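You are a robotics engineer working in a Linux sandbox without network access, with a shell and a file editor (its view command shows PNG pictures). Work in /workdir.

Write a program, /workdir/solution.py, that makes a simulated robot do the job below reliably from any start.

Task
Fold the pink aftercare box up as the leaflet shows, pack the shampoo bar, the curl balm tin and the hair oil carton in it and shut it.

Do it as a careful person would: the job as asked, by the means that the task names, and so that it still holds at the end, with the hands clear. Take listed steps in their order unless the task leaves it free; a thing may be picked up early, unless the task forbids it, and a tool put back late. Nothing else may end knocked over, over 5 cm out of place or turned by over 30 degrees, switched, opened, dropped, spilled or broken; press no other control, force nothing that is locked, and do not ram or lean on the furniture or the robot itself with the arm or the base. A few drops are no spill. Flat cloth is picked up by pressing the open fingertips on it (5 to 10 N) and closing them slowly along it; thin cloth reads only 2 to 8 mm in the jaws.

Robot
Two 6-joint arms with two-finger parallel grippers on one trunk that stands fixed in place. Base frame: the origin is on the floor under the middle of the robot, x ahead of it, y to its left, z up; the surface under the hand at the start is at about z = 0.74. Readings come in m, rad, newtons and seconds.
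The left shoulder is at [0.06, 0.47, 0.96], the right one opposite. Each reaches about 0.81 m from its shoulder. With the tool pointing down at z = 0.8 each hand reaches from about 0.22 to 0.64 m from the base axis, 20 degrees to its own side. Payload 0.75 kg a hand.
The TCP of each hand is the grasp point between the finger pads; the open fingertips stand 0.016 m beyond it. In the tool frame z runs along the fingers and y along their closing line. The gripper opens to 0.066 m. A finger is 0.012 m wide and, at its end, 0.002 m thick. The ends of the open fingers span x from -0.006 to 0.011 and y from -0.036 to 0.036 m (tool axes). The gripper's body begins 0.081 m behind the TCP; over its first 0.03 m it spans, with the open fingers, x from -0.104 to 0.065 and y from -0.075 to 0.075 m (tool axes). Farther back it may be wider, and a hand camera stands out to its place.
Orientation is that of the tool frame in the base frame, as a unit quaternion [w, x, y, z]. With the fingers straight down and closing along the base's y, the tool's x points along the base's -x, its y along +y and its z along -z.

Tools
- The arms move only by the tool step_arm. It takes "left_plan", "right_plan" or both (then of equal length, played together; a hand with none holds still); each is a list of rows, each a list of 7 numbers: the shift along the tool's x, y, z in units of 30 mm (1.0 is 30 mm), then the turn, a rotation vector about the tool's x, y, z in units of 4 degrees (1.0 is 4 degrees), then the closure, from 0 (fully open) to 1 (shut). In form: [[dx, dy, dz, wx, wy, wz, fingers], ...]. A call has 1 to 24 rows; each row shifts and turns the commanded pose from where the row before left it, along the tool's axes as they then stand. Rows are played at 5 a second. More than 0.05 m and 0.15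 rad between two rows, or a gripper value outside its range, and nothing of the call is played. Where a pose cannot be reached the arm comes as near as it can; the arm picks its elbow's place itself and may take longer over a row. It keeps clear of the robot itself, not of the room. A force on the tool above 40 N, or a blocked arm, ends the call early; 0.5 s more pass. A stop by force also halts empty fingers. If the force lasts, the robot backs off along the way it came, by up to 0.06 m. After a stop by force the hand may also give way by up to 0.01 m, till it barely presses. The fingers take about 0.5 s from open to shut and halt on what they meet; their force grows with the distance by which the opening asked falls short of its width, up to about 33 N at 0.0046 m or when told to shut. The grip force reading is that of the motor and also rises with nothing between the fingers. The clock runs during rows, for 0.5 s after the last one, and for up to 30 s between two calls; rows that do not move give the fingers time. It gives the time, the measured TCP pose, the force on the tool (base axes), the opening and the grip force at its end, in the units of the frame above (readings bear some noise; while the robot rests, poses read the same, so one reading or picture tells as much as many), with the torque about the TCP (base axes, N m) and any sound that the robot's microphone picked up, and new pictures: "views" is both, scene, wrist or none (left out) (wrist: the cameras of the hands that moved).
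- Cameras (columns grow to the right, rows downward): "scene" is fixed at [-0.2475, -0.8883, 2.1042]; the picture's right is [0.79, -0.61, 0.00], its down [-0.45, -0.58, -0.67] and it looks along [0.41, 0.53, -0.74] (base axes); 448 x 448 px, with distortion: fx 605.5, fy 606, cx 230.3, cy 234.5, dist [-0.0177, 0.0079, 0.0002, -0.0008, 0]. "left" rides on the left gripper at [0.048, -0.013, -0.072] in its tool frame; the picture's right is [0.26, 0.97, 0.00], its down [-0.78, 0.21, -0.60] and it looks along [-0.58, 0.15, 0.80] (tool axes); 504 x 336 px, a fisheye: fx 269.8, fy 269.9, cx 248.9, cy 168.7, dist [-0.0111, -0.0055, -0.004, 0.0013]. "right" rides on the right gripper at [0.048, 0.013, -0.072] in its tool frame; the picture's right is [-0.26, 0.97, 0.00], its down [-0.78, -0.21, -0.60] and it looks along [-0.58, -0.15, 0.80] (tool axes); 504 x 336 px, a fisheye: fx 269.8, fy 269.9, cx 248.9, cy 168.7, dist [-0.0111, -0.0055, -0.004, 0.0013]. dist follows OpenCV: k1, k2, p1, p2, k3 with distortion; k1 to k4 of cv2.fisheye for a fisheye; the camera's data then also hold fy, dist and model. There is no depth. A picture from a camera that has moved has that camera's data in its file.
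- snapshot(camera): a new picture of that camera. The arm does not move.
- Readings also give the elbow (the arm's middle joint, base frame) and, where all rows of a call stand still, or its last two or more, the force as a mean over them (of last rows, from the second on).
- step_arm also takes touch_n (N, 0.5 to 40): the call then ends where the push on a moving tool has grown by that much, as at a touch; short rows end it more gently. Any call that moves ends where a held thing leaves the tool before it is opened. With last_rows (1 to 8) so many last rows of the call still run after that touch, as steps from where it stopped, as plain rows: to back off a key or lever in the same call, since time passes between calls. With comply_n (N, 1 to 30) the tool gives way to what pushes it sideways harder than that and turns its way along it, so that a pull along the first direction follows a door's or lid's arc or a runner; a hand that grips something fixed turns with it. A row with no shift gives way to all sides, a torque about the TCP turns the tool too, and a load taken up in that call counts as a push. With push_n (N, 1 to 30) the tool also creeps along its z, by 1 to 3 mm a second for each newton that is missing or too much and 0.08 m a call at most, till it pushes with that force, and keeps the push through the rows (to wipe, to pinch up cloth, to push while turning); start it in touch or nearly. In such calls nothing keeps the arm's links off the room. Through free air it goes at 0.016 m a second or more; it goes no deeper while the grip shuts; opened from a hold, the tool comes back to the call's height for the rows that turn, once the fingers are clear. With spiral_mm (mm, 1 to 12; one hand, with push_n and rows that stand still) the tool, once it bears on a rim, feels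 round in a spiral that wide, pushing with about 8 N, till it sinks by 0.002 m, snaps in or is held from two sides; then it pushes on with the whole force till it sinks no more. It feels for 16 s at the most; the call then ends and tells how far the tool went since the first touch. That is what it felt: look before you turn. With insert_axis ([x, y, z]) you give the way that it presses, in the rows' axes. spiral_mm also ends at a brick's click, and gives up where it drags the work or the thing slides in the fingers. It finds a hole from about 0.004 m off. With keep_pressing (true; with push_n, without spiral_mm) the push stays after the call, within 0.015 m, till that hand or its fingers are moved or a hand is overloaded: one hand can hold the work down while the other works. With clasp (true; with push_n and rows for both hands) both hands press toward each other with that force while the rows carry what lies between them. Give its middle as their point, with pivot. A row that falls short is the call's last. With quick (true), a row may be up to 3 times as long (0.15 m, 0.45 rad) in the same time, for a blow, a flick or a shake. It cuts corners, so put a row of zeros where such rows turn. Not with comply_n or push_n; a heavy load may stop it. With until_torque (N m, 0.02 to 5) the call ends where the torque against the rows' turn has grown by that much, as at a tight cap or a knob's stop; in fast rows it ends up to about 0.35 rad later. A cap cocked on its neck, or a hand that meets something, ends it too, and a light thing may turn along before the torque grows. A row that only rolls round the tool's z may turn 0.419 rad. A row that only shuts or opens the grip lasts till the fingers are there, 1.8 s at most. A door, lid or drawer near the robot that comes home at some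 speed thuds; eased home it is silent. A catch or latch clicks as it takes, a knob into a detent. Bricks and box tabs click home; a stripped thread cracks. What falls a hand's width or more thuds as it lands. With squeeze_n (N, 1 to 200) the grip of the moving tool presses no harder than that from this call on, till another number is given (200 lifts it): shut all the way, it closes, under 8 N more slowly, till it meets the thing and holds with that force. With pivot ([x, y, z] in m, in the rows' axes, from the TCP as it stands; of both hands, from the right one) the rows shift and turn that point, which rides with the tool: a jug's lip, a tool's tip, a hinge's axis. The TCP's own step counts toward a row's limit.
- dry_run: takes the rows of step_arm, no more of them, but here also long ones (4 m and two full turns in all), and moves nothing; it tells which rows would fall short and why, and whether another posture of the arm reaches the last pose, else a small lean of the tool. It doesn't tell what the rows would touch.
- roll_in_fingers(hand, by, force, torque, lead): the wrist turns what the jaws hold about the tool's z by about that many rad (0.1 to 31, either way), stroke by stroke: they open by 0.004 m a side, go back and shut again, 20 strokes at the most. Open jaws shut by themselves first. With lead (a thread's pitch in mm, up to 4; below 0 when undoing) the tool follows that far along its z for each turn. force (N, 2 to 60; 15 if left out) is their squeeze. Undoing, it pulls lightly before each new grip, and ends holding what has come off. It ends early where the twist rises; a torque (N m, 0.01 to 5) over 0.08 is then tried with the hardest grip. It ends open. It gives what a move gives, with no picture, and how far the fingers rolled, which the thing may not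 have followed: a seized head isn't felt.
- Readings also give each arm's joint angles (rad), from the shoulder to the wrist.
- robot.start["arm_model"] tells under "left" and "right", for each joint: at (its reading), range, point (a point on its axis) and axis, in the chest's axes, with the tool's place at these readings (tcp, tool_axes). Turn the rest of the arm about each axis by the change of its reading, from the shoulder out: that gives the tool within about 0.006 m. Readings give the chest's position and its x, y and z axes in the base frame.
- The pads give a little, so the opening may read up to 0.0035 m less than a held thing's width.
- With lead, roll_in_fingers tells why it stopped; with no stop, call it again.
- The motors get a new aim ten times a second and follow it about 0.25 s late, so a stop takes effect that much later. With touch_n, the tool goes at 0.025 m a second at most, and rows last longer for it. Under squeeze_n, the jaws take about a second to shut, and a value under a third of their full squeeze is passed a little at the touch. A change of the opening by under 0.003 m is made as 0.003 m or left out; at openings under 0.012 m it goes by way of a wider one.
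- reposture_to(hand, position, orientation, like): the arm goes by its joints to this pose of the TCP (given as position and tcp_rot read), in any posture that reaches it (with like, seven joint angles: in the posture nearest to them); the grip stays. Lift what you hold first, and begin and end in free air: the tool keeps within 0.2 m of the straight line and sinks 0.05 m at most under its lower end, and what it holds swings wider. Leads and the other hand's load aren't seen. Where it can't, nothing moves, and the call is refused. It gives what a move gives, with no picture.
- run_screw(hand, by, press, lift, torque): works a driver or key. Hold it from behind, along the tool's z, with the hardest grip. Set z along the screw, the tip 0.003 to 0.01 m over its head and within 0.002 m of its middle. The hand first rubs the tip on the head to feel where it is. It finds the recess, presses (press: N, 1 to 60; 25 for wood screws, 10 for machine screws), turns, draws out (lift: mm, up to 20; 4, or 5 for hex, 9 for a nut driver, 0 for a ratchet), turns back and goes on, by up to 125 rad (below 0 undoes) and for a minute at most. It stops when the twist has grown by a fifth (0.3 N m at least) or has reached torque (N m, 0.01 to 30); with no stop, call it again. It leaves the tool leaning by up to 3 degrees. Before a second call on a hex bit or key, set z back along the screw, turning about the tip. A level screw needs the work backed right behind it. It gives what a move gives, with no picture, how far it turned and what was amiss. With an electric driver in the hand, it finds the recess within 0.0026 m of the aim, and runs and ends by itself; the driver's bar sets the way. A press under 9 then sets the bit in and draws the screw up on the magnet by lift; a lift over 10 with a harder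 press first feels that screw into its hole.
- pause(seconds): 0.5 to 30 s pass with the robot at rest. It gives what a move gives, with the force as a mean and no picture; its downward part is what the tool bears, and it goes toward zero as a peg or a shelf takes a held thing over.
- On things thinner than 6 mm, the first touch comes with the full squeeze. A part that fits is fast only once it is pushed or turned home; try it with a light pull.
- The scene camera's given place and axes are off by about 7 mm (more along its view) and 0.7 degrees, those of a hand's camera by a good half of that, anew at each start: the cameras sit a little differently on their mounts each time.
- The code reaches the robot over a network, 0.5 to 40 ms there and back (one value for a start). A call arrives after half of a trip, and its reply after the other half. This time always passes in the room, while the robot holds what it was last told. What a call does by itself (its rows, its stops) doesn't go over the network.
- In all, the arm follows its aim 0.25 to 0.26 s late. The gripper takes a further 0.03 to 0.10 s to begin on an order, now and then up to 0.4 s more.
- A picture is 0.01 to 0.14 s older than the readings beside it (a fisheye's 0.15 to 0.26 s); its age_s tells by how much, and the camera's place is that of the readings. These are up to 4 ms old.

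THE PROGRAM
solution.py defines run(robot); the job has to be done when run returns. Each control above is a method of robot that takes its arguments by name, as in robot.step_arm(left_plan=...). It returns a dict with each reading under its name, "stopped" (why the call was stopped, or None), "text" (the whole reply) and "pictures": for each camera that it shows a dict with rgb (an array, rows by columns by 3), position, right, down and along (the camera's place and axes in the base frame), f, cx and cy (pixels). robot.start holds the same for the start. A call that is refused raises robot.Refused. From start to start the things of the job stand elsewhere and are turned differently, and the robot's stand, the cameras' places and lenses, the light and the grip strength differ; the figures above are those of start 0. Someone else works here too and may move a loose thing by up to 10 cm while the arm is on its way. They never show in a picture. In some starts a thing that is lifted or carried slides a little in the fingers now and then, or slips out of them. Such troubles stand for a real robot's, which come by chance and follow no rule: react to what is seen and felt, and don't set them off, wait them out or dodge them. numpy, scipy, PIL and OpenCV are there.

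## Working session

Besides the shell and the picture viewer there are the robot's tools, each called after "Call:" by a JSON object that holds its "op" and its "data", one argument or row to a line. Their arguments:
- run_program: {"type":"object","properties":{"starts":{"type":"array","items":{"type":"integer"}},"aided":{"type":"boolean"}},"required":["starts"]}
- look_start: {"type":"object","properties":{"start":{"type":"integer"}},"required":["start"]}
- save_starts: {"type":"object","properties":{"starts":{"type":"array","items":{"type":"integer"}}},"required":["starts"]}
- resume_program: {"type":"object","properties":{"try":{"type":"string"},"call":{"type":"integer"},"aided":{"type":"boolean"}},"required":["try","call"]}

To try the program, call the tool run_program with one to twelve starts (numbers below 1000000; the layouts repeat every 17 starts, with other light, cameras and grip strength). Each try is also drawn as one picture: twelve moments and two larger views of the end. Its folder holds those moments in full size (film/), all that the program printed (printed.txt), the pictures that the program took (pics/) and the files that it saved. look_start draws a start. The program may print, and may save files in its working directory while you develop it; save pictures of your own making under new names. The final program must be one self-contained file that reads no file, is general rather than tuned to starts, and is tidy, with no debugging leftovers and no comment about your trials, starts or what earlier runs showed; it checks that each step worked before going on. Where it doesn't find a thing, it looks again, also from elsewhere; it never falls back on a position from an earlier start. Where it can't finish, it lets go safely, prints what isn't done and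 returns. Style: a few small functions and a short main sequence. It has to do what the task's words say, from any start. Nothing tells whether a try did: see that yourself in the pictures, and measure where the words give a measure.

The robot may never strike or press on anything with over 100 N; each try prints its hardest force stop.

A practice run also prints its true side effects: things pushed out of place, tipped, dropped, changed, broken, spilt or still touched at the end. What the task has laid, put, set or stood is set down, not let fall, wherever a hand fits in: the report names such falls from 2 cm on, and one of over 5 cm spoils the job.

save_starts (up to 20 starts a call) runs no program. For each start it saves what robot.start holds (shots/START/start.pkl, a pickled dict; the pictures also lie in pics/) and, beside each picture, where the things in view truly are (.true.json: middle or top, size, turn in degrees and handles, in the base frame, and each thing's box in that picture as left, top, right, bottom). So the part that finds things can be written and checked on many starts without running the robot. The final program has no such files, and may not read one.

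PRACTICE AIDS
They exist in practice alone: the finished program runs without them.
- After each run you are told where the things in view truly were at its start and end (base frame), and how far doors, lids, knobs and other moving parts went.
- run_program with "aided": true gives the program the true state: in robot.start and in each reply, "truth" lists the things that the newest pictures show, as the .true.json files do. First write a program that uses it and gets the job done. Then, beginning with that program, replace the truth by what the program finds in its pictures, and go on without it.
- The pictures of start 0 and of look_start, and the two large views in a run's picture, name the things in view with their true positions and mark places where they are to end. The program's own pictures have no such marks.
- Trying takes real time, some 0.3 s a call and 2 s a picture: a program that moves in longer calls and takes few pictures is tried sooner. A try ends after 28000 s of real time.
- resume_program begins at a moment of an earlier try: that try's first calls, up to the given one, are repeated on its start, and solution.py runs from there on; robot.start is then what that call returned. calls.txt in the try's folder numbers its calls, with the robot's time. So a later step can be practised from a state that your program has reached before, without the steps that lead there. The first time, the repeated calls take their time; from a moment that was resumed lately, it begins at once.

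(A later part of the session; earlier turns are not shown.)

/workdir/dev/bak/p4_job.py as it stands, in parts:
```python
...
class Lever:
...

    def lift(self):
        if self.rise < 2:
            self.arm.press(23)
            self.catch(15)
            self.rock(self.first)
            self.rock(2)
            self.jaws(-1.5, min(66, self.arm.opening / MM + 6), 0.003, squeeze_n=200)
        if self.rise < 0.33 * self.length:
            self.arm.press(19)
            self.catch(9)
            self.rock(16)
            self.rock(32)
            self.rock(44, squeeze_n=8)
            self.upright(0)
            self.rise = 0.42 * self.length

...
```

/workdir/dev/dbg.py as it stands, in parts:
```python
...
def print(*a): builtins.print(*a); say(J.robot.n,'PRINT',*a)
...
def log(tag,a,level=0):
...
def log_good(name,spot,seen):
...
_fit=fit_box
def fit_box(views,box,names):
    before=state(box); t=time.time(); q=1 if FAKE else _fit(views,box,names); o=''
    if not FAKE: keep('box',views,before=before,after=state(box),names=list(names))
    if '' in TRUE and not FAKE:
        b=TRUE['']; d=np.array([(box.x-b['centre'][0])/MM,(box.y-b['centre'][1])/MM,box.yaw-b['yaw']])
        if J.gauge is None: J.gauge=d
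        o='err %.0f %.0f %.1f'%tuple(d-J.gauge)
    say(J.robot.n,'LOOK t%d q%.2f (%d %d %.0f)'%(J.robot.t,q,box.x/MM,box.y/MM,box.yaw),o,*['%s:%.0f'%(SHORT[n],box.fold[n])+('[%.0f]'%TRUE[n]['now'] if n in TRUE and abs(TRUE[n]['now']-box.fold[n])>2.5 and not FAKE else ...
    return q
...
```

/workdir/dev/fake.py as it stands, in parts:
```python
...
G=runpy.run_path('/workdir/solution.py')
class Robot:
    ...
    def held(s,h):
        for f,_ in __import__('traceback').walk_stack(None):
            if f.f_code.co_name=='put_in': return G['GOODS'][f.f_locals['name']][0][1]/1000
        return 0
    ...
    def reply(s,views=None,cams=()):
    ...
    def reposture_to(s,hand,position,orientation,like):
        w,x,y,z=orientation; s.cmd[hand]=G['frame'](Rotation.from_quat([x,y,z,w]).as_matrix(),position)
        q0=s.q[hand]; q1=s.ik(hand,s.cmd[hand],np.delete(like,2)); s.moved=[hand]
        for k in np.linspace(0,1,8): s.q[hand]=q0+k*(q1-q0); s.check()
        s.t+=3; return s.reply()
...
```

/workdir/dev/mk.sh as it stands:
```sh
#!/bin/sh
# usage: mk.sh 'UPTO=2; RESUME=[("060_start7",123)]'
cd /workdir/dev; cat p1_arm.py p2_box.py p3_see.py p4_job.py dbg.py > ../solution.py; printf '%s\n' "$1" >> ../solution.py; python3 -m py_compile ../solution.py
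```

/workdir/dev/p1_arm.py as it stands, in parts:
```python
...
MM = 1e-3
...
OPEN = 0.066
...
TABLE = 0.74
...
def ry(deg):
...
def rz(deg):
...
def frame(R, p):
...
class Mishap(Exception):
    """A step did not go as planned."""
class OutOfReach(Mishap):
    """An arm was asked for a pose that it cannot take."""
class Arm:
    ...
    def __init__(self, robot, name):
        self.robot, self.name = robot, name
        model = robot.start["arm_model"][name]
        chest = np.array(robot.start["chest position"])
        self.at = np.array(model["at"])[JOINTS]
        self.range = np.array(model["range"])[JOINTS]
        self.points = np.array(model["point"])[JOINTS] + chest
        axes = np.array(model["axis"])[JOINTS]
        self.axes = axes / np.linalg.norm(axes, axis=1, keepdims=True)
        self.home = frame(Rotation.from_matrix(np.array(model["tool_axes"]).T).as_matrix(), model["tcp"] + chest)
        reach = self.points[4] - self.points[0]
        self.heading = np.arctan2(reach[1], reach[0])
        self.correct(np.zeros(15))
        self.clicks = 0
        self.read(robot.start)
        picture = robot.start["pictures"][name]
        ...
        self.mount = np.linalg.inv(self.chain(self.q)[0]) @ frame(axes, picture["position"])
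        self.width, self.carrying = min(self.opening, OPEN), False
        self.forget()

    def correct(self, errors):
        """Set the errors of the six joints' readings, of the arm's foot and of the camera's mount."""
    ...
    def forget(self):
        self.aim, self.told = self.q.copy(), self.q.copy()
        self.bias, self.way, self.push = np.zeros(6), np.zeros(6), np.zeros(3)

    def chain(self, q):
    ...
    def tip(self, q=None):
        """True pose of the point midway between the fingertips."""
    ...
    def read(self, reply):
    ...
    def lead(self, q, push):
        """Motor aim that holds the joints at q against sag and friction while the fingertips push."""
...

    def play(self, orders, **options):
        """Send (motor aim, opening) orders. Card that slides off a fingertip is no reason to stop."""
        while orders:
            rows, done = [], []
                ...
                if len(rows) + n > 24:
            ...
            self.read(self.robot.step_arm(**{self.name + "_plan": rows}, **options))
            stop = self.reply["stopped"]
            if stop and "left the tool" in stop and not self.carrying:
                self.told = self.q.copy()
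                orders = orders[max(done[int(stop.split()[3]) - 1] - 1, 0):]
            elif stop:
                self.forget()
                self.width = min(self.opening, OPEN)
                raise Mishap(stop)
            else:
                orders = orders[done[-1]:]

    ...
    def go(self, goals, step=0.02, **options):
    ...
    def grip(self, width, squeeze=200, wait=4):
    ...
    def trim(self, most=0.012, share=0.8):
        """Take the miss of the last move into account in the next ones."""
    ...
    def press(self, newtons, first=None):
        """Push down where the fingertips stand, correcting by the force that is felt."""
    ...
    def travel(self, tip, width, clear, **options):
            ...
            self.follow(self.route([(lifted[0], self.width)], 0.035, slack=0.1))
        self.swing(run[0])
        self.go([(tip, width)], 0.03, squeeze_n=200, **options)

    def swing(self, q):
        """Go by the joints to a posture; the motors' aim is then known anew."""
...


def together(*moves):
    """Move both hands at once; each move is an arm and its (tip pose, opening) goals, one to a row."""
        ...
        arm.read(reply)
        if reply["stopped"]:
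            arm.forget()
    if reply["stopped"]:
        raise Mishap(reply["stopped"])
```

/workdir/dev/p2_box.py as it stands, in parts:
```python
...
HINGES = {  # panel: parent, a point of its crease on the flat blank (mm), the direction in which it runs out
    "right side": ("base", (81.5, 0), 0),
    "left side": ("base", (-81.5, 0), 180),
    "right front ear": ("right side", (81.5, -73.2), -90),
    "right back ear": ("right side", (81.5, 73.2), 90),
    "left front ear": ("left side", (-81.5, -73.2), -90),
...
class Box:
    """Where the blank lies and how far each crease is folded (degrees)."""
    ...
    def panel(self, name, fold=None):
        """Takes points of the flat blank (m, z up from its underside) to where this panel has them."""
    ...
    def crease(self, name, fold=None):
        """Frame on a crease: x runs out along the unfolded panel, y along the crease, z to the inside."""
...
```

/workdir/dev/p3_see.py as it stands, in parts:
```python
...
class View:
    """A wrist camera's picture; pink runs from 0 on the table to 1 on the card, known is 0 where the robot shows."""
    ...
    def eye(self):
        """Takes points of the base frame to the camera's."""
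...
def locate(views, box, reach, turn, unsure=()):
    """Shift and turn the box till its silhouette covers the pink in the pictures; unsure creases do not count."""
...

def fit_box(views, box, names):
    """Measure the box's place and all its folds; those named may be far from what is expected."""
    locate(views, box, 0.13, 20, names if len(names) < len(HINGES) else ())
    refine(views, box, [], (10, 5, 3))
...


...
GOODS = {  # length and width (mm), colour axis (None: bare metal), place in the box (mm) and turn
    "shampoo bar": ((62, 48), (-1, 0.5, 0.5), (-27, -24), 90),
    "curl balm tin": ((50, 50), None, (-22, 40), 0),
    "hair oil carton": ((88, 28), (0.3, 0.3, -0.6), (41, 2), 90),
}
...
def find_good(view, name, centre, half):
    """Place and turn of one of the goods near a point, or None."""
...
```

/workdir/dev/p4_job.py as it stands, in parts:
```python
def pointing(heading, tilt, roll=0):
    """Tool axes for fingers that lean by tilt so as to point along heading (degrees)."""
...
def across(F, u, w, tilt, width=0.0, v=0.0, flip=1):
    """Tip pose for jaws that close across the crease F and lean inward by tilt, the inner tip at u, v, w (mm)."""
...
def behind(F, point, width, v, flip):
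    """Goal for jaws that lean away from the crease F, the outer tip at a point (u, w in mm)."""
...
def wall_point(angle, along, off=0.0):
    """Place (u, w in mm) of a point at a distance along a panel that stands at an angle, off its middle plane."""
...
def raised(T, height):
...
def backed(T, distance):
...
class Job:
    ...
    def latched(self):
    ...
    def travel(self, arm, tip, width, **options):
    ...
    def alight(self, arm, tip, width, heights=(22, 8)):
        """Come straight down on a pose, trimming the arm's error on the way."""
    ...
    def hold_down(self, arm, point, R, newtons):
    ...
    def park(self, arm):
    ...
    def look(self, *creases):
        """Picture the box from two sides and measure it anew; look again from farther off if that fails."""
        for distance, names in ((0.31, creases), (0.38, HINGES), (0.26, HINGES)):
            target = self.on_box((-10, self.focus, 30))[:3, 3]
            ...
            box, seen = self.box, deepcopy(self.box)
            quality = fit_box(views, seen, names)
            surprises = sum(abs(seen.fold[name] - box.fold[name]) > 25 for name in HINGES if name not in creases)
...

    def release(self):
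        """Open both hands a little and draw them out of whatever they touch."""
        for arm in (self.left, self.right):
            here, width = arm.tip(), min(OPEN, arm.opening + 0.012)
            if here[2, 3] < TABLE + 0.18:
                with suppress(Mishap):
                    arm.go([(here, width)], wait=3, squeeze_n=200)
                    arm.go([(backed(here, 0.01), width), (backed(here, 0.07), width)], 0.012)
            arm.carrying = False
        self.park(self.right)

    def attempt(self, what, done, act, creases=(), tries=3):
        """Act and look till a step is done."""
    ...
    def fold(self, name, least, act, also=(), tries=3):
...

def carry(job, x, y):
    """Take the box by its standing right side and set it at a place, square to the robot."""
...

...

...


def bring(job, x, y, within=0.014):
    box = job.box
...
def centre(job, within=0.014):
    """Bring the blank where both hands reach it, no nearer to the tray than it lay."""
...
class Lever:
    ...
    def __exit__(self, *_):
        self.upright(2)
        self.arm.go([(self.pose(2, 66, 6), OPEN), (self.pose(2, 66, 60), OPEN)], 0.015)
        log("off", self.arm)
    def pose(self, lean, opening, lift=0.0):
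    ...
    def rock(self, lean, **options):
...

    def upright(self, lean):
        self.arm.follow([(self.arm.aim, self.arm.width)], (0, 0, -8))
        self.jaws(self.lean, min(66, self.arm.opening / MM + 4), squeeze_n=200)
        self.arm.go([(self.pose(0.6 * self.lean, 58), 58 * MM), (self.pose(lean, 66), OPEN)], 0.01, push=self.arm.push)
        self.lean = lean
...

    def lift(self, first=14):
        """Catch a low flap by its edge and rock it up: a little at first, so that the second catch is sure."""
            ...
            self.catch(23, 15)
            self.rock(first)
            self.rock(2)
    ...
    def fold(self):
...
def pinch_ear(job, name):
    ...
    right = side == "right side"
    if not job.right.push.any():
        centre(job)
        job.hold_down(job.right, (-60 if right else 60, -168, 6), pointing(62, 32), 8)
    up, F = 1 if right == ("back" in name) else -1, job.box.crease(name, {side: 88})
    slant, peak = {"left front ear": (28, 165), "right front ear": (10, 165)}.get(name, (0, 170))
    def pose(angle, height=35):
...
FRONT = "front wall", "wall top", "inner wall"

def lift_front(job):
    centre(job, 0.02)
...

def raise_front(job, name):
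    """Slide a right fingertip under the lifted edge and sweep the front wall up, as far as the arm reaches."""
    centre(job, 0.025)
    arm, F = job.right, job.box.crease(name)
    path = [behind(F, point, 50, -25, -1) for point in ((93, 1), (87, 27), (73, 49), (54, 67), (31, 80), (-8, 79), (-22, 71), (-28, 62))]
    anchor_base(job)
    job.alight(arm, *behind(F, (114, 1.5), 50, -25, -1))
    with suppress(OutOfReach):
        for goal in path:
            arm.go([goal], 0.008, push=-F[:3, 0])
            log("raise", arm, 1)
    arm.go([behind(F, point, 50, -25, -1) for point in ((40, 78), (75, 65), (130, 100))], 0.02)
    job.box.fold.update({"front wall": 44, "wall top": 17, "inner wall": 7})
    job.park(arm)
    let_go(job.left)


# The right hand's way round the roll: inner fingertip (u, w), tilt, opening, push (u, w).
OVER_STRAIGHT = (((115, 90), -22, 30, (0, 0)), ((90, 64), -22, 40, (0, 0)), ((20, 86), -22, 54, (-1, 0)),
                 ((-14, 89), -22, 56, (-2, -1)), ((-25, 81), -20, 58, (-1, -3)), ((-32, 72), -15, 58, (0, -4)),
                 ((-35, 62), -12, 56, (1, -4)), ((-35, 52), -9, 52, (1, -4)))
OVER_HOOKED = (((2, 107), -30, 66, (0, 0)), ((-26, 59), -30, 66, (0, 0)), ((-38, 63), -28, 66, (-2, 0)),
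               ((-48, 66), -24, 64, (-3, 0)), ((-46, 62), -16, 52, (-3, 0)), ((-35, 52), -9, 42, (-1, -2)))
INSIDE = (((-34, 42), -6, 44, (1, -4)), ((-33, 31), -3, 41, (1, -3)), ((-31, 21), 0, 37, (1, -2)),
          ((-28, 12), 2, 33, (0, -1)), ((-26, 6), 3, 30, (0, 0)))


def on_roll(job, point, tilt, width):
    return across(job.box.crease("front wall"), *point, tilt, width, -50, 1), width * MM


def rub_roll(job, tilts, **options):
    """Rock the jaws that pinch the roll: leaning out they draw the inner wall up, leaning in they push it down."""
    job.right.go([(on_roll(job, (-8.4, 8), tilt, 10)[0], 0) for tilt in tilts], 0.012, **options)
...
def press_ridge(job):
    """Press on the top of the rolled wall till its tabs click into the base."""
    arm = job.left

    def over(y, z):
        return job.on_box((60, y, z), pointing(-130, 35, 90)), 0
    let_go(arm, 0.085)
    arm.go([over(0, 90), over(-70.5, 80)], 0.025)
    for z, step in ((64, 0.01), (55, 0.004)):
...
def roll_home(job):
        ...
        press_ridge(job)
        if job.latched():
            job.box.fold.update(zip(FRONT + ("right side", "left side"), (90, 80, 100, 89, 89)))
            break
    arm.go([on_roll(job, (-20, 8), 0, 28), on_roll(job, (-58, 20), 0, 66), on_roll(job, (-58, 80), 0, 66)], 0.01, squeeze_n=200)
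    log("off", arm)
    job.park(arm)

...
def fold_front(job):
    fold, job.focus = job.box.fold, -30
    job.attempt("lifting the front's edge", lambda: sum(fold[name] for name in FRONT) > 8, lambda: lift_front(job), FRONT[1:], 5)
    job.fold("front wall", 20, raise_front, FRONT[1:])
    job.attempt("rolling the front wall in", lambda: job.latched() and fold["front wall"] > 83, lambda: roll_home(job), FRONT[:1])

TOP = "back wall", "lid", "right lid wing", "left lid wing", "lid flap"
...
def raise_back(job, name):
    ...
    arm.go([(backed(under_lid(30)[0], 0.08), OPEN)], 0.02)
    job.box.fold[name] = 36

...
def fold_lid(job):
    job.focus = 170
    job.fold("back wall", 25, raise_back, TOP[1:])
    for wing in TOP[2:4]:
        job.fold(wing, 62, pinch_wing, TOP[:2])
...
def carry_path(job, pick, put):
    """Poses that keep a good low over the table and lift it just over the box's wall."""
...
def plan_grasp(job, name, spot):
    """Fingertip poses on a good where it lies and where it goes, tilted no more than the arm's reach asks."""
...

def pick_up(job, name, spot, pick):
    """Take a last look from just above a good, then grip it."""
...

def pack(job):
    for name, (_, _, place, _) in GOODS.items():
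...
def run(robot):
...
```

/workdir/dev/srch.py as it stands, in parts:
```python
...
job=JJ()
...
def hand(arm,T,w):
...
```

```bash
cd /workdir/dev && python3 - <<'E'
import re
def sub(f,a,b,n=1):
    s=open(f).read(); assert s.count(a)>=1,(f,a); assert n==0 or s.count(a)==n,(f,a,s.count(a)); open(f,'w').write(s.replace(a,b))
f='p1_arm.py'
sub(f,'''        self.width, self.carrying = min(self.opening, OPEN), False
        self.forget()
''','''        self.told, self.width = self.q, min(self.opening, OPEN)
        self.forget()
''')
sub(f,'''        self.aim, self.told = self.q.copy(), self.q.copy()
        self.bias, self.way, self.push = np.zeros(6), np.zeros(6), np.zeros(3)
''','''        self.aim, self.bias, self.way, self.push = self.q, np.zeros(6), np.zeros(6), np.zeros(3)
''')
sub(f,'''    def play(self, orders, **options):
        """Send (motor aim, opening) orders. Card that slides off a fingertip is no reason to stop."""
''','''    def interrupted(self):
        """Whether the last call ended early because the grip gave way; any other stop is a mishap."""
        stop = self.reply["stopped"]
        if stop and "left the tool" not in stop:
            self.told, self.width = self.q, min(self.opening, OPEN)
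            self.forget()
            raise Mishap(stop)
        return bool(stop)

    def aim_at(self, told):
        """Go by the joints to a motor aim. Unlike rows, this does not depend on the aim before."""
        T = self.chain(told)[0]
        x, y, z, w = Rotation.from_matrix(T[:3, :3]).as_quat()
        try:
            self.read(self.robot.reposture_to(hand=self.name, position=T[:3, 3].tolist(), orientation=[w, x, y, z],
                                              like=np.insert(told, 2, 0).tolist()))
        except self.robot.Refused as refusal:
            raise OutOfReach(refusal) from None
        self.told = told
        if self.interrupted():
            self.aim_at(told)

    def play(self, orders, **options):
        """Send (motor aim, opening) orders. Card that slides off a fingertip is no reason to stop."""
''')
sub(f,'''            stop = self.reply["stopped"]
            if stop and "left the tool" in stop and not self.carrying:
                self.told = self.q.copy()
                orders = orders[max(done[int(stop.split()[3]) - 1] - 1, 0):]
            elif stop:
                self.forget()
                self.width = min(self.opening, OPEN)
                raise Mishap(stop)
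            else:
''','''            if self.interrupted():
                row = int(self.reply["stopped"].split()[3])
                orders = orders[max(done[row - 1] - 1, 0):]
                self.aim_at(orders[0][0])
            else:
''')
s=open(f).read(); i=s.index('    def swing(self, q):'); j=s.index('def together')
open(f,'w').write(s[:i].rstrip()+'\n\n\n'+s[j:])
sub(f,'''        self.swing(run[0])
''','''        self.forget()
        self.aim_at(self.lead(run[0], self.push))
''')
sub(f,'''        if reply["stopped"]:
            arm.forget()
''','''        if reply["stopped"]:
            arm.told = arm.q
            arm.forget()
''')

f='p3_see.py'
sub(f,'def fit_box(views, box, names):','def fit_box(views, box, names, turn):')
sub(f,'locate(views, box, 0.13, 20, names if','locate(views, box, 0.13, turn, names if')
sub(f,'(-27, -24), 90)','(-27, -21), 90)')

f='dbg.py'
sub(f,'def fit_box(views,box,names):','def fit_box(views,box,names,turn):')
sub(f,'_fit(views,box,names)','_fit(views,box,names,turn)')

f='p4_job.py'
sub(f,'for distance, names in ((0.31, creases), (0.38, HINGES), (0.26, HINGES)):','for distance, names, turn in ((0.31, creases, 20), (0.38, HINGES, 44), (0.38, creases, 100), (0.26, HINGES, 44)):')
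sub(f,'fit_box(views, seen, names)','fit_box(views, seen, names, turn)')
sub(f,'''        """Open both hands a little and draw them out of whatever they touch."""
        for arm in (self.left, self.right):
            here, width = arm.tip(), min(OPEN, arm.opening + 0.012)
            if here[2, 3] < TABLE + 0.18:
                with suppress(Mishap):
                    arm.go([(here, width)], wait=3, squeeze_n=200)
                    arm.go([(backed(here, 0.01), width), (backed(here, 0.07), width)], 0.012)
            arm.carrying = False
''','''        """Open both hands and draw them out of whatever they touch, the one that holds the box down last."""
        for arm in sorted((self.left, self.right), key=lambda arm: arm.push[2] < -4):
            here, width = arm.tip(), min(OPEN, arm.opening + 0.012)
            if here[2, 3] < TABLE + 0.18:
                with suppress(Mishap):
                    arm.go([(backed(here, 0.003), width)], wait=3, squeeze_n=200)
                    arm.go([(backed(here, 0.015), 0.05), (backed(here, 0.03), OPEN), (backed(here, 0.08), OPEN)], 0.008)
''')
s=open(f).read(); i=s.index('def carry(job'); j=s.index('def bring(')
s=s[:i]+'''def on_side(job, name, height, v=0, u=0.0):
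    return across(job.box.crease(name), u, height, 0, 0, v)


def take_side(job, name, v=0):
    """Pinch a standing side from above with the left hand."""
    job.alight(job.left, on_side(job, name, 27, v, wall_point(job.box.fold[name], 40)[0]), 40 * MM, heights=(30,))
    job.left.grip(0, 15, wait=6)


def leave_side(job, name, v=0):
    goals = [(on_side(job, name, height, v), width) for height, width in ((27, 0.02), (32, 0.036), (90, 0.04))]
    job.left.go(goals, 0.015, squeeze_n=200)


def carry(job, x, y):
    """Take the box by its right side and set it at a place, square to the robot."""
    arm, box, side = job.left, job.box, "right side"
    take_side(job, side)
    box.x, box.y, box.yaw = x, y, 0
    arm.go([(on_side(job, side, 28), 0)], 0.012)
    arm.trim()
    arm.go([(on_side(job, side, 27), 0)], wait=1)
    log("carried", arm)
    leave_side(job, side)


'''+s[j:]
i=s.index('def lift_front(job'); j=s.index("# The right hand's way round")
s=s[:i]+'''def raise_front(job, name):
    """Tilt the box by its left side, get a right fingertip under the front's edge and sweep the front wall up."""
    centre(job, 0.025)
    arm, left, side, F = job.right, job.left, "left side", job.box.crease(name)

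    def under(*points):
        return [behind(F, point, 50, -50, -1) for point in points]

    job.park(left)
    job.alight(arm, *under((116, 1.5))[0])
    take_side(job, side, -45)
    left.go([(on_side(job, side, 45, -45), 0)], 0.008)
    log("tilted", left)
    arm.go(under((94, 1.5)), 0.006)
    log("under", arm)
    left.go([(on_side(job, side, 27, -45), 0)], 0.006)
    left.press(12)
    log("holds", left)
    with suppress(OutOfReach):
        for goal in under((87, 27), (73, 49), (54, 67), (31, 80), (-8, 79), (-22, 71), (-28, 62)):
            arm.go([goal], 0.008, push=-F[:3, 0])
            log("raise", arm, 1)
    arm.go(under((40, 78), (75, 65), (130, 100)), 0.02)
    job.box.fold.update({"front wall": 44, "wall top": 10, "inner wall": 7})
    job.park(arm)
    leave_side(job, side, -45)


def anchor_base(job):
    job.hold_down(job.left, (0, 46, 4), pointing(-90, 36, 90), 14)


'''+s[j:]
i=s.index('def pick_up(job'); j=s.index("def pack(job")
s=s[:i]+'''def lower(arm, pose, heights, width):
    """Come down on a pose in stages, trimming the arm's error on the way, unless something is underneath."""
    for height in heights:
        arm.trim()
        arm.go([(raised(pose, height * MM), width)], 0.008)
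        log("down %d" % height, arm, 1)
        if arm.tip()[2, 3] > pose[2, 3] + (height + 4) * MM and arm.force[2] > 8:
            raise Mishap("something is in the way")


def holds(arm, name):
    return abs(arm.opening / MM - GOODS[name][0][1]) < 10


def pick_up(job, name, spot, pick):
    """Take a last look from just above a good, then grip it."""
    arm, width = job.right, min(OPEN, (GOODS[name][0][1] + 24) * MM)
    job.travel(arm, backed(pick, 0.065) @ frame(np.eye(3), [0.02, 0, 0]), OPEN, wait=2, views="wrist")
    seen = find_good(View(arm, spot), name, spot, 0.09)
    log_good(name, spot, seen)
    if seen is None or np.linalg.norm(seen[:2] - spot[:2]) > 0.015:
        raise Mishap("it is no longer where it was")
    pick = frame(rz((seen[2] - spot[2] + 90) % 180 - 90) @ pick[:3, :3], [*seen[:2], pick[2, 3]])
    arm.go([(raised(pick, 0.03), width)], 0.015)
    lower(arm, pick, (18, 5, 0), width)
    arm.grip(0, 7, wait=9)
    log("gripped", arm)
    if not holds(arm, name):
        raise Mishap("it is not between the fingers")
    return pick


def move_good(job, name, start, end):
    """Carry the good that the right hand holds to a place and set it down."""
    arm, path = job.right, carry_path(job, start, end)
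    for poses, step in ((path[:1], 0.01), (path[1:], 0.02)):
        arm.go([(T, 0) for T in poses], step)
        if not holds(arm, name):
            raise Mishap("it has slipped out of the fingers")
        job.spots[name] = end[:3, 3]
    lower(arm, end, (55, 40, 24, 12), 0)
    arm.go([(end, 0)], 0.006, push=(0, 0, -2), wait=2)
    log("put", arm)
    width = min(OPEN, arm.opening + 0.008)
    arm.grip(width, 7, wait=5)
    arm.go([(raised(end, 0.02), width), (raised(end, 0.08), width)], 0.012)


def put_in(job, name, spot):
    """Move a good into the box, or back to where it lay if it does not go in."""
    pick, put = plan_grasp(job, name, spot)
    pick = pick_up(job, name, spot, pick)
    try:
        move_good(job, name, pick, put)
    except Mishap:
        if holds(job.right, name):
            here = job.right.tip()
            here[2, 3] = put[2, 3]
            move_good(job, name, here, pick)
        raise


'''+s[j:]
open(f,'w').write(s)
sub(f,'''    fold, job.focus = job.box.fold, -30
    job.attempt("lifting the front's edge", lambda: sum(fold[name] for name in FRONT) > 8, lambda: lift_front(job), FRONT[1:], 5)
    job.fold("front wall", 20, raise_front, FRONT[1:])
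''','''    fold, job.focus = job.box.fold, -30
    job.fold("front wall", 18, raise_front, FRONT[1:], tries=4)
''')
sub(f,'def lift(self, first=14):','def lift(self):')
sub(f,'self.rock(first)','self.rock(14)')
sub(f,'''        self.upright(2)
''','''        self.upright(2, 0)
''')
sub(f,'def upright(self, lean):','def upright(self, lean, press=8):')
sub(f,'(self.pose(lean, 66), OPEN)], 0.01, push=self.arm.push)','(self.pose(lean, 66), OPEN)], 0.01, push=(0, 0, -press))')
sub(f,'''    arm = job.left

    def over(y, z):''','''    arm, ridge = job.left, (np.linalg.inv(job.box.panel("base")) @ job.right.tip())[1, 3] / MM

    def over(y, z):''')
sub(f,'over(-70.5,','over(ridge,',0)
E
grep -n "carrying\|swing" p*.py dbg.py fake.py; sed -i "s/f.f_code.co_name=='put_in'/f.f_code.co_name in('pick_up','move_good')/" fake.py; ./mk.sh '' && cd /workdir/dev && time python3 fake.py 10 | cut -c1-220 | tail -40
```

```text
p4_job.py:555:    """Tilt the box by its front wall, get a finger under the lid's end and swing the back wall up."""
call 429 ['fold_lid', 'fold', 'attempt', '<lambda>', 'pinch_wing', 'turn_pinched', 'go'] {'left': (5, 'rail', 'lid flap')}
call 435 ['fold_lid', 'fold', 'attempt', '<lambda>', 'pinch_tuck', 'close_in', 'hover', 'travel'] {'left x': (152,)}
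call 440 ['fold_lid', 'fold', 'attempt', '<lambda>', 'pinch_tuck', 'turn_pinched', 'go'] {'left': (0, 'd405', 'right lid wing')}
call 441 ['fold_lid', 'fold', 'attempt', '<lambda>', 'pinch_tuck', 'turn_pinched', 'go'] {'left': (0, 'eye', 'lid')}
call 442 ['fold_lid', 'fold', 'attempt', '<lambda>', 'pinch_tuck', 'turn_pinched', 'go'] {'left': (0, 'eye', 'lid flap')}
call 443 ['fold_lid', 'fold', 'attempt', '<lambda>', 'pinch_tuck', 'turn_pinched', 'go'] {'left': (0, 'rail', 'lid flap')}
call 449 ['fold_lid', 'fold', 'attempt', '<lambda>', 'set_wing', '__enter__', 'alight', 'hover', 'travel'] {'left': (0, 'rail', 'right lid wing')}
call 457 ['fold_lid', 'fold', 'attempt', '<lambda>', 'set_wing', 'flatten', 'jaws', 'go'] {'left': (10, 'rail', 'left lid wing')}
call 458 ['fold_lid', 'fold', 'attempt', '<lambda>', 'set_wing', 'flatten', 'jaws', 'go'] {'left': (4, 'rail', 'left lid wing')}
call 459 ['fold_lid', 'fold', 'attempt', '<lambda>', 'set_wing', 'flatten', 'jaws', 'go'] {'left': (1, 'rail', 'left lid wing')}
call 460 ['fold_lid', 'fold', 'attempt', '<lambda>', 'set_wing', 'flatten', 'press'] {'left': (1, 'rail', 'left lid wing')}
call 461 ['fold_lid', 'fold', 'attempt', '<lambda>', 'set_wing', 'flatten'] {'left': (1, 'rail', 'left lid wing')}
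call 462 ['fold_lid', 'fold', 'attempt', '<lambda>', 'set_wing', '__exit__', 'upright'] {'left': (1, 'rail', 'left lid wing')}
call 463 ['fold_lid', 'fold', 'attempt', '<lambda>', 'set_wing', '__exit__', 'upright', 'jaws', 'go'] {'left': (2, 'rail', 'left lid wing')}
call 464 ['fold_lid', 'fold', 'attempt', '<lambda>', 'set_wing', '__exit__', 'upright', 'go'] {'left': (3, 'rail', 'left lid wing')}
call 471 ['fold_lid', 'fold', 'attempt', '<lambda>', 'set_wing', '__enter__', 'alight', 'hover', 'travel'] {'left x': (132,)}
call 479 ['fold_lid', 'fold', 'attempt', '<lambda>', 'set_wing', 'flatten', 'jaws', 'go'] {'left': (5, 'rail', 'right lid wing')}
call 480 ['fold_lid', 'fold', 'attempt', '<lambda>', 'set_wing', 'flatten', 'jaws', 'go'] {'left': (1, 'rail', 'right lid wing')}
call 481 ['fold_lid', 'fold', 'attempt', '<lambda>', 'set_wing', 'flatten', 'jaws', 'go'] {'left': (0, 'rail', 'right lid wing')}
call 482 ['fold_lid', 'fold', 'attempt', '<lambda>', 'set_wing', 'flatten', 'press'] {'left': (1, 'rail', 'right lid wing')}
call 483 ['fold_lid', 'fold', 'attempt', '<lambda>', 'set_wing', 'flatten'] {'left': (1, 'rail', 'right lid wing')}
call 484 ['fold_lid', 'fold', 'attempt', '<lambda>', 'set_wing', '__exit__', 'upright'] {'left': (1, 'rail', 'right lid wing')}
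call 485 ['fold_lid', 'fold', 'attempt', '<lambda>', 'set_wing', '__exit__', 'upright', 'jaws', 'go'] {'left': (0, 'rail', 'right lid wing')}
call 486 ['fold_lid', 'fold', 'attempt', '<lambda>', 'set_wing', '__exit__', 'upright', 'go'] {'left': (2, 'rail', 'right lid wing')}
call 501 ['fold_lid', 'fold', 'attempt', '<lambda>', 'raise_back', 'go'] {'hands': (31, 'f-', 'wrist')}
call 512 ['fold_lid', 'release', 'park', 'travel'] {'right x': (-67,)}
call 520 ['pack', 'put_in', 'pick_up', 'travel'] {'right leaf': (19, 'f-', 'leaf')}
call 557 ['pack', 'put_in', 'move_good', 'go'] {'right': (7, 'rail', 'inner wall')}
call 562 ['pack', 'seek', 'picture', 'travel'] {'right x': (89,)}
call 579 ['pack', 'put_in', 'move_good', 'go'] {'right': (11, 'rail', 'wall top')}
call 584 ['pack', 'park', 'travel'] {'right x': (-32,)}
call 590 ['shut', 'attempt', '<lambda>', 'lower_lid', 'hold_down', 'alight', 'hover', 'travel'] {'right x': (-26,)}
call 599 ['shut', 'attempt', '<lambda>', 'lower_lid', 'go'] {'hands': (31, 'f-', 'f+')}
call 600 ['shut', 'attempt', '<lambda>', 'lower_lid', 'go'] {'hands': (24, 'f-', 'f+')}
call 601 ['shut', 'attempt', '<lambda>'] {'hands': (9, 'f-', 'f+')}
call 602 ['shut', 'attempt', '<lambda>'] {'hands': (21, 'f-', 'f+')}
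call 603 ['shut', 'attempt', '<lambda>'] {'hands': (26, 'f-', 'f+')}
call 604 ['shut', 'attempt', '<lambda>', 'lower_lid', 'go'] {'hands': (27, 'f-', 'f+')}
call 605 ['shut', 'attempt', '<lambda>', 'lower_lid', 'go'] {'hands': (27, 'f-', 'f+')}
ok 619 calls 1080 s
real	1m25.440s
user	1m25.466s
sys	0m0.076s
```

```bash
cd /workdir/dev && python3 - <<'E'
s=open('fake.py').read()
s=s.replace("q0=s.q[hand]; q1=","q0=s.q[hand]; a=getattr(G['run'].__globals__['J'],hand); a.told=np.delete(like,2); q1=")
open('fake.py','w').write(s)
E
python3 fake.py 10 > /tmp/f10.txt & python3 fake.py 7 > /tmp/f7.txt; wait; grep -v "fold_lid\|'shut'" /tmp/f10.txt | cut -c1-220; echo; grep "front" /tmp/f7.txt | cut -c1-220; tail -1 /tmp/f7.txt; grep raise /tmp/fake10/log.txt | head -9
```

```text
call 209 ['fold_sides', 'fold', 'attempt', '<lambda>', 'raise_side', 'fold', 'rock', 'go'] {'left': (10, 'rail', 'right side')}
call 210 ['fold_sides', 'fold', 'attempt', '<lambda>', 'raise_side', '__exit__', 'upright'] {'left': (10, 'rail', 'right side')}
call 211 ['fold_sides', 'fold', 'attempt', '<lambda>', 'raise_side', '__exit__', 'upright', 'jaws', 'go'] {'left': (12, 'rail', 'right side')}
call 227 ['fold_sides', 'fold', 'attempt', '<lambda>', 'set_side', 'flatten', 'jaws', 'go'] {'left': (11, 'rail', 'right side')}
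call 228 ['fold_sides', 'fold', 'attempt', '<lambda>', 'set_side', 'flatten', 'jaws', 'go'] {'left': (7, 'rail', 'right side')}
call 229 ['fold_sides', 'fold', 'attempt', '<lambda>', 'set_side', 'flatten', 'jaws', 'go'] {'left': (5, 'rail', 'right side')}
call 230 ['fold_sides', 'fold', 'attempt', '<lambda>', 'set_side', 'flatten', 'press'] {'left': (5, 'rail', 'right side')}
call 231 ['fold_sides', 'fold', 'attempt', '<lambda>', 'set_side', 'flatten'] {'left': (5, 'rail', 'right side')}
call 232 ['fold_sides', 'fold', 'attempt', '<lambda>', 'set_side', '__exit__', 'upright'] {'left': (5, 'rail', 'right side')}
call 233 ['fold_sides', 'fold', 'attempt', '<lambda>', 'set_side', '__exit__', 'upright', 'jaws', 'go'] {'left': (7, 'rail', 'right side')}
call 234 ['fold_sides', 'fold', 'attempt', '<lambda>', 'set_side', '__exit__', 'upright', 'go'] {'left': (12, 'rail', 'right side')}
call 287 ['fold_ears', 'fold', 'attempt', '<lambda>', 'pinch_ear', 'go'] {'hands': (28, 'rail', 'rail')}
call 288 ['fold_ears', 'fold', 'attempt', '<lambda>', 'pinch_ear', 'go'] {'hands': (30, 'rail', 'rail')}
call 329 ['fold_front', 'fold', 'attempt', '<lambda>', 'raise_front', 'go'] {'hands': (13, 'eye', 'f+')}
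call 330 ['fold_front', 'fold', 'attempt', '<lambda>', 'raise_front', 'go'] {'hands': (2, 'eye', 'f+')}
call 331 ['fold_front', 'fold', 'attempt', '<lambda>', 'raise_front', 'go'] {'hands': (0, 'eye', 'f+')}
call 332 ['fold_front', 'fold', 'attempt', '<lambda>', 'raise_front', 'go'] {'hands': (9, 'eye', 'f+')}
call 370 ['fold_front', 'attempt', '<lambda>', 'roll_home', 'curl', 'go'] {'hands': (31, 'rail', 'rail')}
call 371 ['fold_front', 'attempt', '<lambda>', 'roll_home', 'curl', 'go'] {'hands': (29, 'rail', 'rail')}
call 372 ['fold_front', 'attempt', '<lambda>', 'roll_home', 'curl', 'go'] {'hands': (29, 'rail', 'rail')}
call 557 ['pack', 'put_in', 'move_good', 'go'] {'right': (7, 'rail', 'inner wall')}
call 579 ['pack', 'put_in', 'move_good', 'go'] {'right': (11, 'rail', 'wall top')}
ok 619 calls 1080 s

call 329 ['fold_front', 'fold', 'attempt', '<lambda>', 'raise_front', 'go'] {'hands': (13, 'eye', 'f+')}
call 330 ['fold_front', 'fold', 'attempt', '<lambda>', 'raise_front', 'go'] {'hands': (2, 'eye', 'f+')}
call 331 ['fold_front', 'fold', 'attempt', '<lambda>', 'raise_front', 'go'] {'hands': (0, 'eye', 'f+')}
call 332 ['fold_front', 'fold', 'attempt', '<lambda>', 'raise_front', 'go'] {'hands': (9, 'eye', 'f+')}
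call 370 ['fold_front', 'attempt', '<lambda>', 'roll_home', 'curl', 'go'] {'hands': (31, 'rail', 'rail')}
call 371 ['fold_front', 'attempt', '<lambda>', 'roll_home', 'curl', 'go'] {'hands': (29, 'rail', 'rail')}
call 372 ['fold_front', 'attempt', '<lambda>', 'roll_home', 'curl', 'go'] {'hands': (29, 'rail', 'rail')}
ok 619 calls 1084 s
   325 r raise -50,-145,45 e-0,-0,-0 w 50.0 g 0 F0,-1,0 (441 227 0 y-9 t0)
   326 r raise -50,-131,67 e-0,-0,0 w 50.0 g 0 F0,-1,0 (441 227 0 y-9 t0)
   327 r raise -50,-112,85 e-0,-0,0 w 50.0 g 0 F0,-1,0 (441 227 0 y-9 t0)
   328 r raise -50,-89,98 e-0,-0,0 w 50.0 g 0 F0,-1,0 (441 227 0 y-9 t0)
   329 r raise -50,-50,97 e-0,-0,-0 w 50.0 g 0 F0,-1,0 (441 227 0 y-9 t0)
   330 r raise -50,-36,89 e-0,-0,-0 w 50.0 g 0 F0,-1,0 (441 227 0 y-9 t0)
   331 r raise -50,-30,80 e-0,-0,-0 w 50.0 g 0 F0,-1,0 (441 227 0 y-9 t0)
  402 l raised 0,10,231 e-0,0,-0 w 66.0 g 0 F0,0,0 (441 227 0 y-9 t0)
  501 l raised 0,20,191 e-0,0,-0 w 66.0 g 0 F0,0,0 (441 227 0 y-9 t0)
```

```bash
cd /workdir/dev && cat > ed.py <<'E'
def sub(f,a,b,n=1):
    s=open(f).read(); assert s.count(a)>=1,(f,a); assert n==0 or s.count(a)==n,(f,a,s.count(a)); open(f,'w').write(s.replace(a,b))
def cut(f,a,b,new):
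    s=open(f).read(); i=s.index(a); j=s.index(b,i); open(f,'w').write(s[:i]+new+s[j:])
E
python3 - <<'E'
from ed import *
f='p4_job.py'
cut(f,'def on_side(','def carry(','''def on_side(job, name, height, u=0.0):
    """Pose of the left hand on a standing side; on the left one it keeps back, out of the right hand's way."""
    v, lean = (-42, 22) if name == "left side" else (0, 0)
    return across(job.box.crease(name), u, height, 0, 0, v) @ frame(ry(lean), np.zeros(3))


def take_side(job, name):
    job.alight(job.left, on_side(job, name, 27, wall_point(job.box.fold[name], 40)[0]), 40 * MM, heights=(30,))
    job.left.grip(0, 15, wait=6)


def leave_side(job, name):
    goals = [(on_side(job, name, height), width) for height, width in ((27, 0.02), (32, 0.036), (90, 0.04))]
    job.left.go(goals, 0.015, squeeze_n=200)


''')
sub(f,'side, -45)','side)',2)
sub(f,', -45), 0)','), 0)',2)
E
./mk.sh 'UPTO=3'; python3 fake.py 10 > /tmp/f10.txt & python3 fake.py 7 > /tmp/f7.txt; wait; grep "front\|Not\|ok" /tmp/f10.txt /tmp/f7.txt | cut -c1-220; python3 - <<'E'
exec(open('/workdir/dev/v.py').read()); exec(open('/workdir/dev/p4_job.py').read())
class J: box=Box(.39,.2,0)
print(on_side(J,'left side',27))
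E
```

```text
/tmp/f10.txt:call 370 ['fold_front', 'attempt', '<lambda>', 'roll_home', 'curl', 'go'] {'hands': (31, 'rail', 'rail')}
/tmp/f10.txt:call 371 ['fold_front', 'attempt', '<lambda>', 'roll_home', 'curl', 'go'] {'hands': (29, 'rail', 'rail')}
/tmp/f10.txt:call 372 ['fold_front', 'attempt', '<lambda>', 'roll_home', 'curl', 'go'] {'hands': (29, 'rail', 'rail')}
/tmp/f10.txt:ok 389 calls 681 s
/tmp/f7.txt:call 370 ['fold_front', 'attempt', '<lambda>', 'roll_home', 'curl', 'go'] {'hands': (31, 'rail', 'rail')}
/tmp/f7.txt:call 371 ['fold_front', 'attempt', '<lambda>', 'roll_home', 'curl', 'go'] {'hands': (29, 'rail', 'rail')}
/tmp/f7.txt:call 372 ['fold_front', 'attempt', '<lambda>', 'roll_home', 'curl', 'go'] {'hands': (29, 'rail', 'rail')}
/tmp/f7.txt:ok 389 calls 680 s
[[-0.    -1.    -0.     0.308]
 [-0.927  0.    -0.375  0.242]
 [ 0.375  0.    -0.927  0.768]
 [ 0.     0.     0.     1.   ]]
```

```bash
cd /workdir/dev && ./mk.sh 'RESUME=[("072_start27",438)]'
```

```text
(no output)
```

Call:
{"op": "resume_program", "data": {
  "try": "072_start27",
  "call": 438,
  "aided": true
}}

```text
start 27: the program ran to its end; ended at 978 s after 141 calls; force stops 0; side effects: none; picture: runs/073_start27/film.png
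truly, at the start (base frame, m): pink aftercare box middle [0.441, 0.227, 0.741], turned -9.0 degrees; shampoo bar middle [0.443, -0.057, 0.754], turned 108.0 degrees; pink aftercare box inside top [0.441, 0.229, 0.743], turned -9.0 degrees; curl balm tin middle [0.367, -0.076, 0.754], turned 96.0 degrees; hair oil carton middle [0.296, -0.093, 0.754], turned 101.0 degrees; goods tray middle [0.37, -0.075, 0.745], turned 104.0 degrees; pink aftercare box left front ear middle [0.32, 0.143, 0.741], turned to -0.0 degrees (shut 90.0, open 0.0); pink aftercare box left side middle [0.336, 0.244, 0.741], turned to -0.0 degrees (shut 90.0, open 0.0); pink aftercare box wall top middle [0.421, 0.1, 0.741], turned to -0.0 degrees (shut 90.0, open 0.0); pink aftercare box inner wall middle [0.416, 0.073, 0.741], turned to 0.0 degrees (shut 90.0, open 0.0); pink aftercare box front wall middle [0.425, 0.127, 0.741], turned to -0.0 degrees (shut 90.0, open 0.0); pink aftercare box left back ear middle [0.352, 0.344, 0.741], turned to 0.0 degrees (shut 90.0, open 0.0); pink aftercare box right front ear middle [0.529, 0.11, 0.741], turned to -0.0 degrees (shut 90.0, open 0.0); pink aftercare box back wall middle [0.457, 0.328, 0.741], turned to -0.0 degrees (shut 90.0, open 0.0); pink aftercare box right side middle [0.546, 0.211, 0.741], turned to -0.0 degrees (shut 90.0, open 0.0)
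truly, at the end (base frame, m): pink aftercare box middle [0.381, 0.103, 0.742], turned 0.0 degrees; shampoo bar middle [0.443, -0.057, 0.754], turned 108.0 degrees; pink aftercare box inside top [0.381, 0.105, 0.743], turned 0.0 degrees; curl balm tin middle [0.367, -0.076, 0.754], turned 96.0 degrees; hair oil carton middle [0.296, -0.093, 0.754], turned 101.0 degrees; pink aftercare box lid flap middle [0.383, 0.38, 0.802], turned to 1.2 degrees (shut 90.0, open 0.0); pink aftercare box lid middle [0.382, 0.295, 0.768], turned to 21.6 degrees (shut 90.0, open 0.0); pink aftercare box left lid wing middle [0.286, 0.299, 0.769], turned to 0.3 degrees (shut 90.0, open 0.0); pink aftercare box right lid wing middle [0.478, 0.298, 0.769], turned to 0.2 degrees (shut 90.0, open 0.0); pink aftercare box left back ear middle [0.326, 0.183, 0.767], turned to 76.8 degrees (shut 90.0, open 0.0); pink aftercare box back wall middle [0.381, 0.204, 0.741], turned to -0.0 degrees (shut 90.0, open 0.0); pink aftercare box right back ear middle [0.436, 0.176, 0.767], turned to 89.6 degrees (shut 90.0, open 0.0); pink aftercare box left side middle [0.299, 0.104, 0.766], turned to 88.8 degrees (shut 90.0, open 0.0); pink aftercare box right side middle [0.463, 0.103, 0.766], turned to 88.8 degrees (shut 90.0, open 0.0); goods tray middle [0.37, -0.075, 0.745], turned 104.0 degrees; pink aftercare box wall top middle [0.38, 0.03, 0.791], turned to 80.1 degrees (shut 90.0, open 0.0)
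truly, parts that move: pink aftercare box left front ear turns from 90 (shut) to 0 (open) degrees: -0 at the start, -22.2 to 162.3 on the way, 89.6 at the end; pink aftercare box left side turns from 90 (shut) to 0 (open) degrees: -0 at the start, -0 to 146.2 on the way, 88.8 at the end; pink aftercare box wall top turns from 90 (shut) to 0 (open) degrees: -0 at the start, -0.1 to 97.9 on the way, 80.1 at the end; pink aftercare box inner wall turns from 90 (shut) to 0 (open) degrees: 0 at the start, 0 to 110.4 on the way, 98.9 at the end; pink aftercare box front wall turns from 90 (shut) to 0 (open) degrees: -0 at the start, -4.5 to 91.3 on the way, 89.5 at the end; pink aftercare box left back ear turns from 90 (shut) to 0 (open) degrees: 0 at the start, -22.5 to 164.5 on the way, 76.8 at the end; pink aftercare box right front ear turns from 90 (shut) to 0 (open) degrees: -0 at the start, -10.1 to 159.7 on the way, 89.6 at the end; pink aftercare box back wall turns from 90 (shut) to 0 (open) degrees: -0 at the start, -1.2 to 1.2 on the way, -0 at the end
Not done: folding the back wall
```

```bash
cd /workdir && cut -c1-170 runs/073_start27/log.txt | sed 's/stopped in.*left the tool.*/left/' | grep -v 'curl\|glance'
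```

```text
438 STAGE fold_front t0 real 697
  451 l tilted -83,42,43 e-2,0,-3 w 2.0 g 17.4 F-1,-0,-5 (394 228 11 y-2 t5) lsi:85 rfe:88 rbe:90 lfe:89 lbe:82
  452 r under -48,-156,19 e2,-4,-0 w 49.9 g 0.0 F-3,-4,4 (394 228 12 y-2 t5)
  455 l holds -83,43,25 e-1,1,-4 w 2.0 g 17.4 F2,0,12 (395 229 0 y-1 t0) lsi:90 fw:4 wt:2
   456 r raise -47,-150,37 e3,-5,-8 w 50.2 g 0.3 F-0,-1,-6 (395 229 0 y-1 t0) fw:11 wt:6 iw:5
   457 r raise -46,-136,60 e4,-5,-7 w 50.2 g 1.4 F1,-2,-4 (395 229 1 y-1 t0) fw:23 wt:9 iw:8
   458 r raise -46,-116,83 e4,-4,-3 w 50.2 g 0.9 F-3,-6,0 (395 229 1 y-1 t0) fw:43
   459 r raise -46,-93,97 e4,-4,-2 w 50.2 g 1.5 F-4,-8,0 (395 230 1 y-1 t0) fw:62 wt:8 iw:6
   460 r raise -46,-52,97 e4,-2,-0 w 50.2 g 0.8 F-5,-12,2 (395 230 0 y-1 t0) rsi:81 rfe:91 fw:91 wt:9
   461 r raise -43,-39,92 e7,-3,2 w 50.2 g 0.7 F-6,-14,4 (396 230 0 y-1 t0) rfe:95 lfe:104 wt:29 iw:12
   462 r raise -42,-32,85 e8,-2,5 w 50.2 g 1.1 F-6,-14,4 (396 230 0 y-1 t0) rfe:98 lfe:108 wt:49
471 LOOK t787 q0.95 (389 225 -2) err 0 -0 -0.0 lbe:77 fw:49 wt:13[21] iw:7[1] peak 16
  478 l carried 81,-1,29 e-1,-1,0 w 2.3 g 16.3 F-7,7,2 (379 104 2 y0 t1) rsi:89 lsi:84 rfe:88 lfe:89 lbe:76 fw:47 wt:21 iw:1
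484 LOOK t812 q0.88 (370 100 -1) err -2 -1 0.1 wt:14[21] iw:8[1] peak 10
  489 l holds 2,46,4 e2,-0,0 w 0.0 g 23.4 F0,-2,16 (379 106 0 y0 t0) rsi:81
  504 r rub (3,) -52,-70,14 e-2,3,4 w 8.4 g 26.0 F2,4,1 (379 107 0 y0 t0) rsi:88 lsi:88 fw:90 wt:70 iw:110
  509 l press 58,-71,55 e-2,-1,-0 w 0.0 g 23.0 F-0,1,20 (380 108 1 y0 t0)
510 KEY heard click, click
  510 r rub (-4, 4) -50,-71,13 e-0,3,3 w 8.7 g 26.9 F-3,-8,3 (380 108 1 y0 t0) wt:80 iw:100
  512 r off -52,-51,79 e-2,0,-3 w 66.1 g 0.1 F1,1,-3 (380 107 1 y0 t0)
519 LOOK t866 q0.91 (371 101 -1) err -1 -1 0.2 fw:89 peak 21
519 STAGE fold_lid t866 real 841
  527 r holds -30,-74,20 e0,-0,-3 w 8.4 g 20.5 F3,5,10 (380 106 0 y0 t0)
  533 l under 0,266,32 e-0,-0,-1 w 65.8 g 0.0 F5,2,-4 (380 105 9 y0 t6)
  536 l raised -1,8,228 e-1,-1,-3 w 65.8 g 0.1 F-4,3,0 (380 105 1 y0 t0)
542 LOOK t906 q0.80 (372 100 -1) err -1 -0 0.0 bw:10[-0] li:5[19] rlw:0 llw:0 lf:19[1] peak 11
  548 l under 1,265,31 e1,-1,-1 w 65.8 g 0.3 F5,1,-3 (380 104 8 y0 t5) li:14
  551 l raised -1,9,231 e-1,-1,0 w 65.8 g 0.1 F-4,4,0 (380 104 0 y0 t0)
557 LOOK t935 q0.81 (372 99 -1) err -1 0 0.0 bw:7[0] li:11[21] rlw:0 llw:0 lf:23[1] peak 12
  563 l under 0,265,31 e-0,-1,-2 w 65.8 g 0.3 F4,1,-4 (381 104 8 y0 t5)
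  566 l raised -4,10,229 e-4,0,-2 w 65.8 g 0.0 F-4,3,0 (381 103 0 y0 t0)
573 LOOK t965 q0.74 (372 98 -1) err -1 0 -0.2 bw:0 li:18[22] rlw:0 llw:0 lf:9[1] peak 10
573 PRINT Not done: folding the back wall
```

```bash
cd /workdir/dev && python3 - <<'E'
from ed import *
f='p4_job.py'
sub(f,'v, lean = (-42, 22)','v, lean = (-24, 27)')
sub(f,'''    if not job.right.push.any():
        centre(job)
        job.hold_down(job.right, (-60 if right else 60, -168, 6), pointing(62, 32), 8)
''','''    if job.latched():
        job.hold_down(job.right, (-40 if right else 40, -73, 54), pointing(90, 38, -90), 8)
    elif not job.right.push.any():
        centre(job)
        job.hold_down(job.right, (-60 if right else 60, -168, 6), pointing(62, 32), 8)
''')
sub(f,'''    job.focus = 170
    job.fold("back wall", 25, raise_back, TOP[1:])
''','''    for ear in ("right back ear", "left back ear"):
        job.fold(ear, 84, pinch_ear)
    job.release()
    job.focus = 170
    job.fold("back wall", 25, raise_back, TOP[1:])
''')
E
./mk.sh 'UPTO=4'; cp ../solution.py /tmp/s.py; sed -i 's/job.box.fold\[name\] = 36/job.box.fold[name] = 36/; s/    for ear in ("right back ear", "left back ear"):/    job.box.fold.update({"right back ear":70,"left back ear":70})\n&/' ../solution.py; python3 fake.py 10 > /tmp/f10.txt & python3 fake.py 7 > /tmp/f7.txt; wait; grep "front\|Not\|ok\|lid.*pinch_ear" /tmp/f10.txt /tmp/f7.txt | cut -c1-220
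```

```text
/tmp/f10.txt:call 330 ['fold_front', 'fold', 'attempt', '<lambda>', 'raise_front', 'go'] {'hands': (31, 'eye', 'f+')}
/tmp/f10.txt:call 331 ['fold_front', 'fold', 'attempt', '<lambda>', 'raise_front', 'go'] {'hands': (28, 'eye', 'f+')}
/tmp/f10.txt:call 370 ['fold_front', 'attempt', '<lambda>', 'roll_home', 'curl', 'go'] {'hands': (31, 'rail', 'rail')}
/tmp/f10.txt:call 371 ['fold_front', 'attempt', '<lambda>', 'roll_home', 'curl', 'go'] {'hands': (29, 'rail', 'rail')}
/tmp/f10.txt:call 372 ['fold_front', 'attempt', '<lambda>', 'roll_home', 'curl', 'go'] {'hands': (29, 'rail', 'rail')}
/tmp/f10.txt:call 415 ['fold_lid', 'fold', 'attempt', '<lambda>', 'pinch_ear', 'go'] {'hands': (18, 'd405', 'rail')}
/tmp/f10.txt:call 417 ['fold_lid', 'fold', 'attempt', '<lambda>', 'pinch_ear', 'go'] {'hands': (17, 'd405', 'rail')}
/tmp/f10.txt:ok 562 calls 998 s
/tmp/f7.txt:call 330 ['fold_front', 'fold', 'attempt', '<lambda>', 'raise_front', 'go'] {'hands': (30, 'eye', 'f+')}
/tmp/f7.txt:call 331 ['fold_front', 'fold', 'attempt', '<lambda>', 'raise_front', 'go'] {'hands': (28, 'eye', 'f+')}
/tmp/f7.txt:call 370 ['fold_front', 'attempt', '<lambda>', 'roll_home', 'curl', 'go'] {'hands': (31, 'rail', 'rail')}
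/tmp/f7.txt:call 371 ['fold_front', 'attempt', '<lambda>', 'roll_home', 'curl', 'go'] {'hands': (29, 'rail', 'rail')}
/tmp/f7.txt:call 372 ['fold_front', 'attempt', '<lambda>', 'roll_home', 'curl', 'go'] {'hands': (29, 'rail', 'rail')}
/tmp/f7.txt:call 415 ['fold_lid', 'fold', 'attempt', '<lambda>', 'pinch_ear', 'go'] {'hands': (18, 'd405', 'rail')}
/tmp/f7.txt:call 417 ['fold_lid', 'fold', 'attempt', '<lambda>', 'pinch_ear', 'go'] {'hands': (18, 'd405', 'rail')}
/tmp/f7.txt:ok 562 calls 999 s
```

```bash
cd /workdir/dev && ./mk.sh 'RESUME=[("073_start27",519)]'; tail -3 ../runs/073_start27/calls.txt; sed -n '517,521p' ../runs/073_start27/calls.txt
```

```text
577 976.4 s step_arm
578 977.2 s reposture_to
579 977.9 s step_arm
517 863.5 s step_arm
518 865.6 s reposture_to
519 866.7 s step_arm
520 868.8 s reposture_to
521 869.5 s step_arm
```

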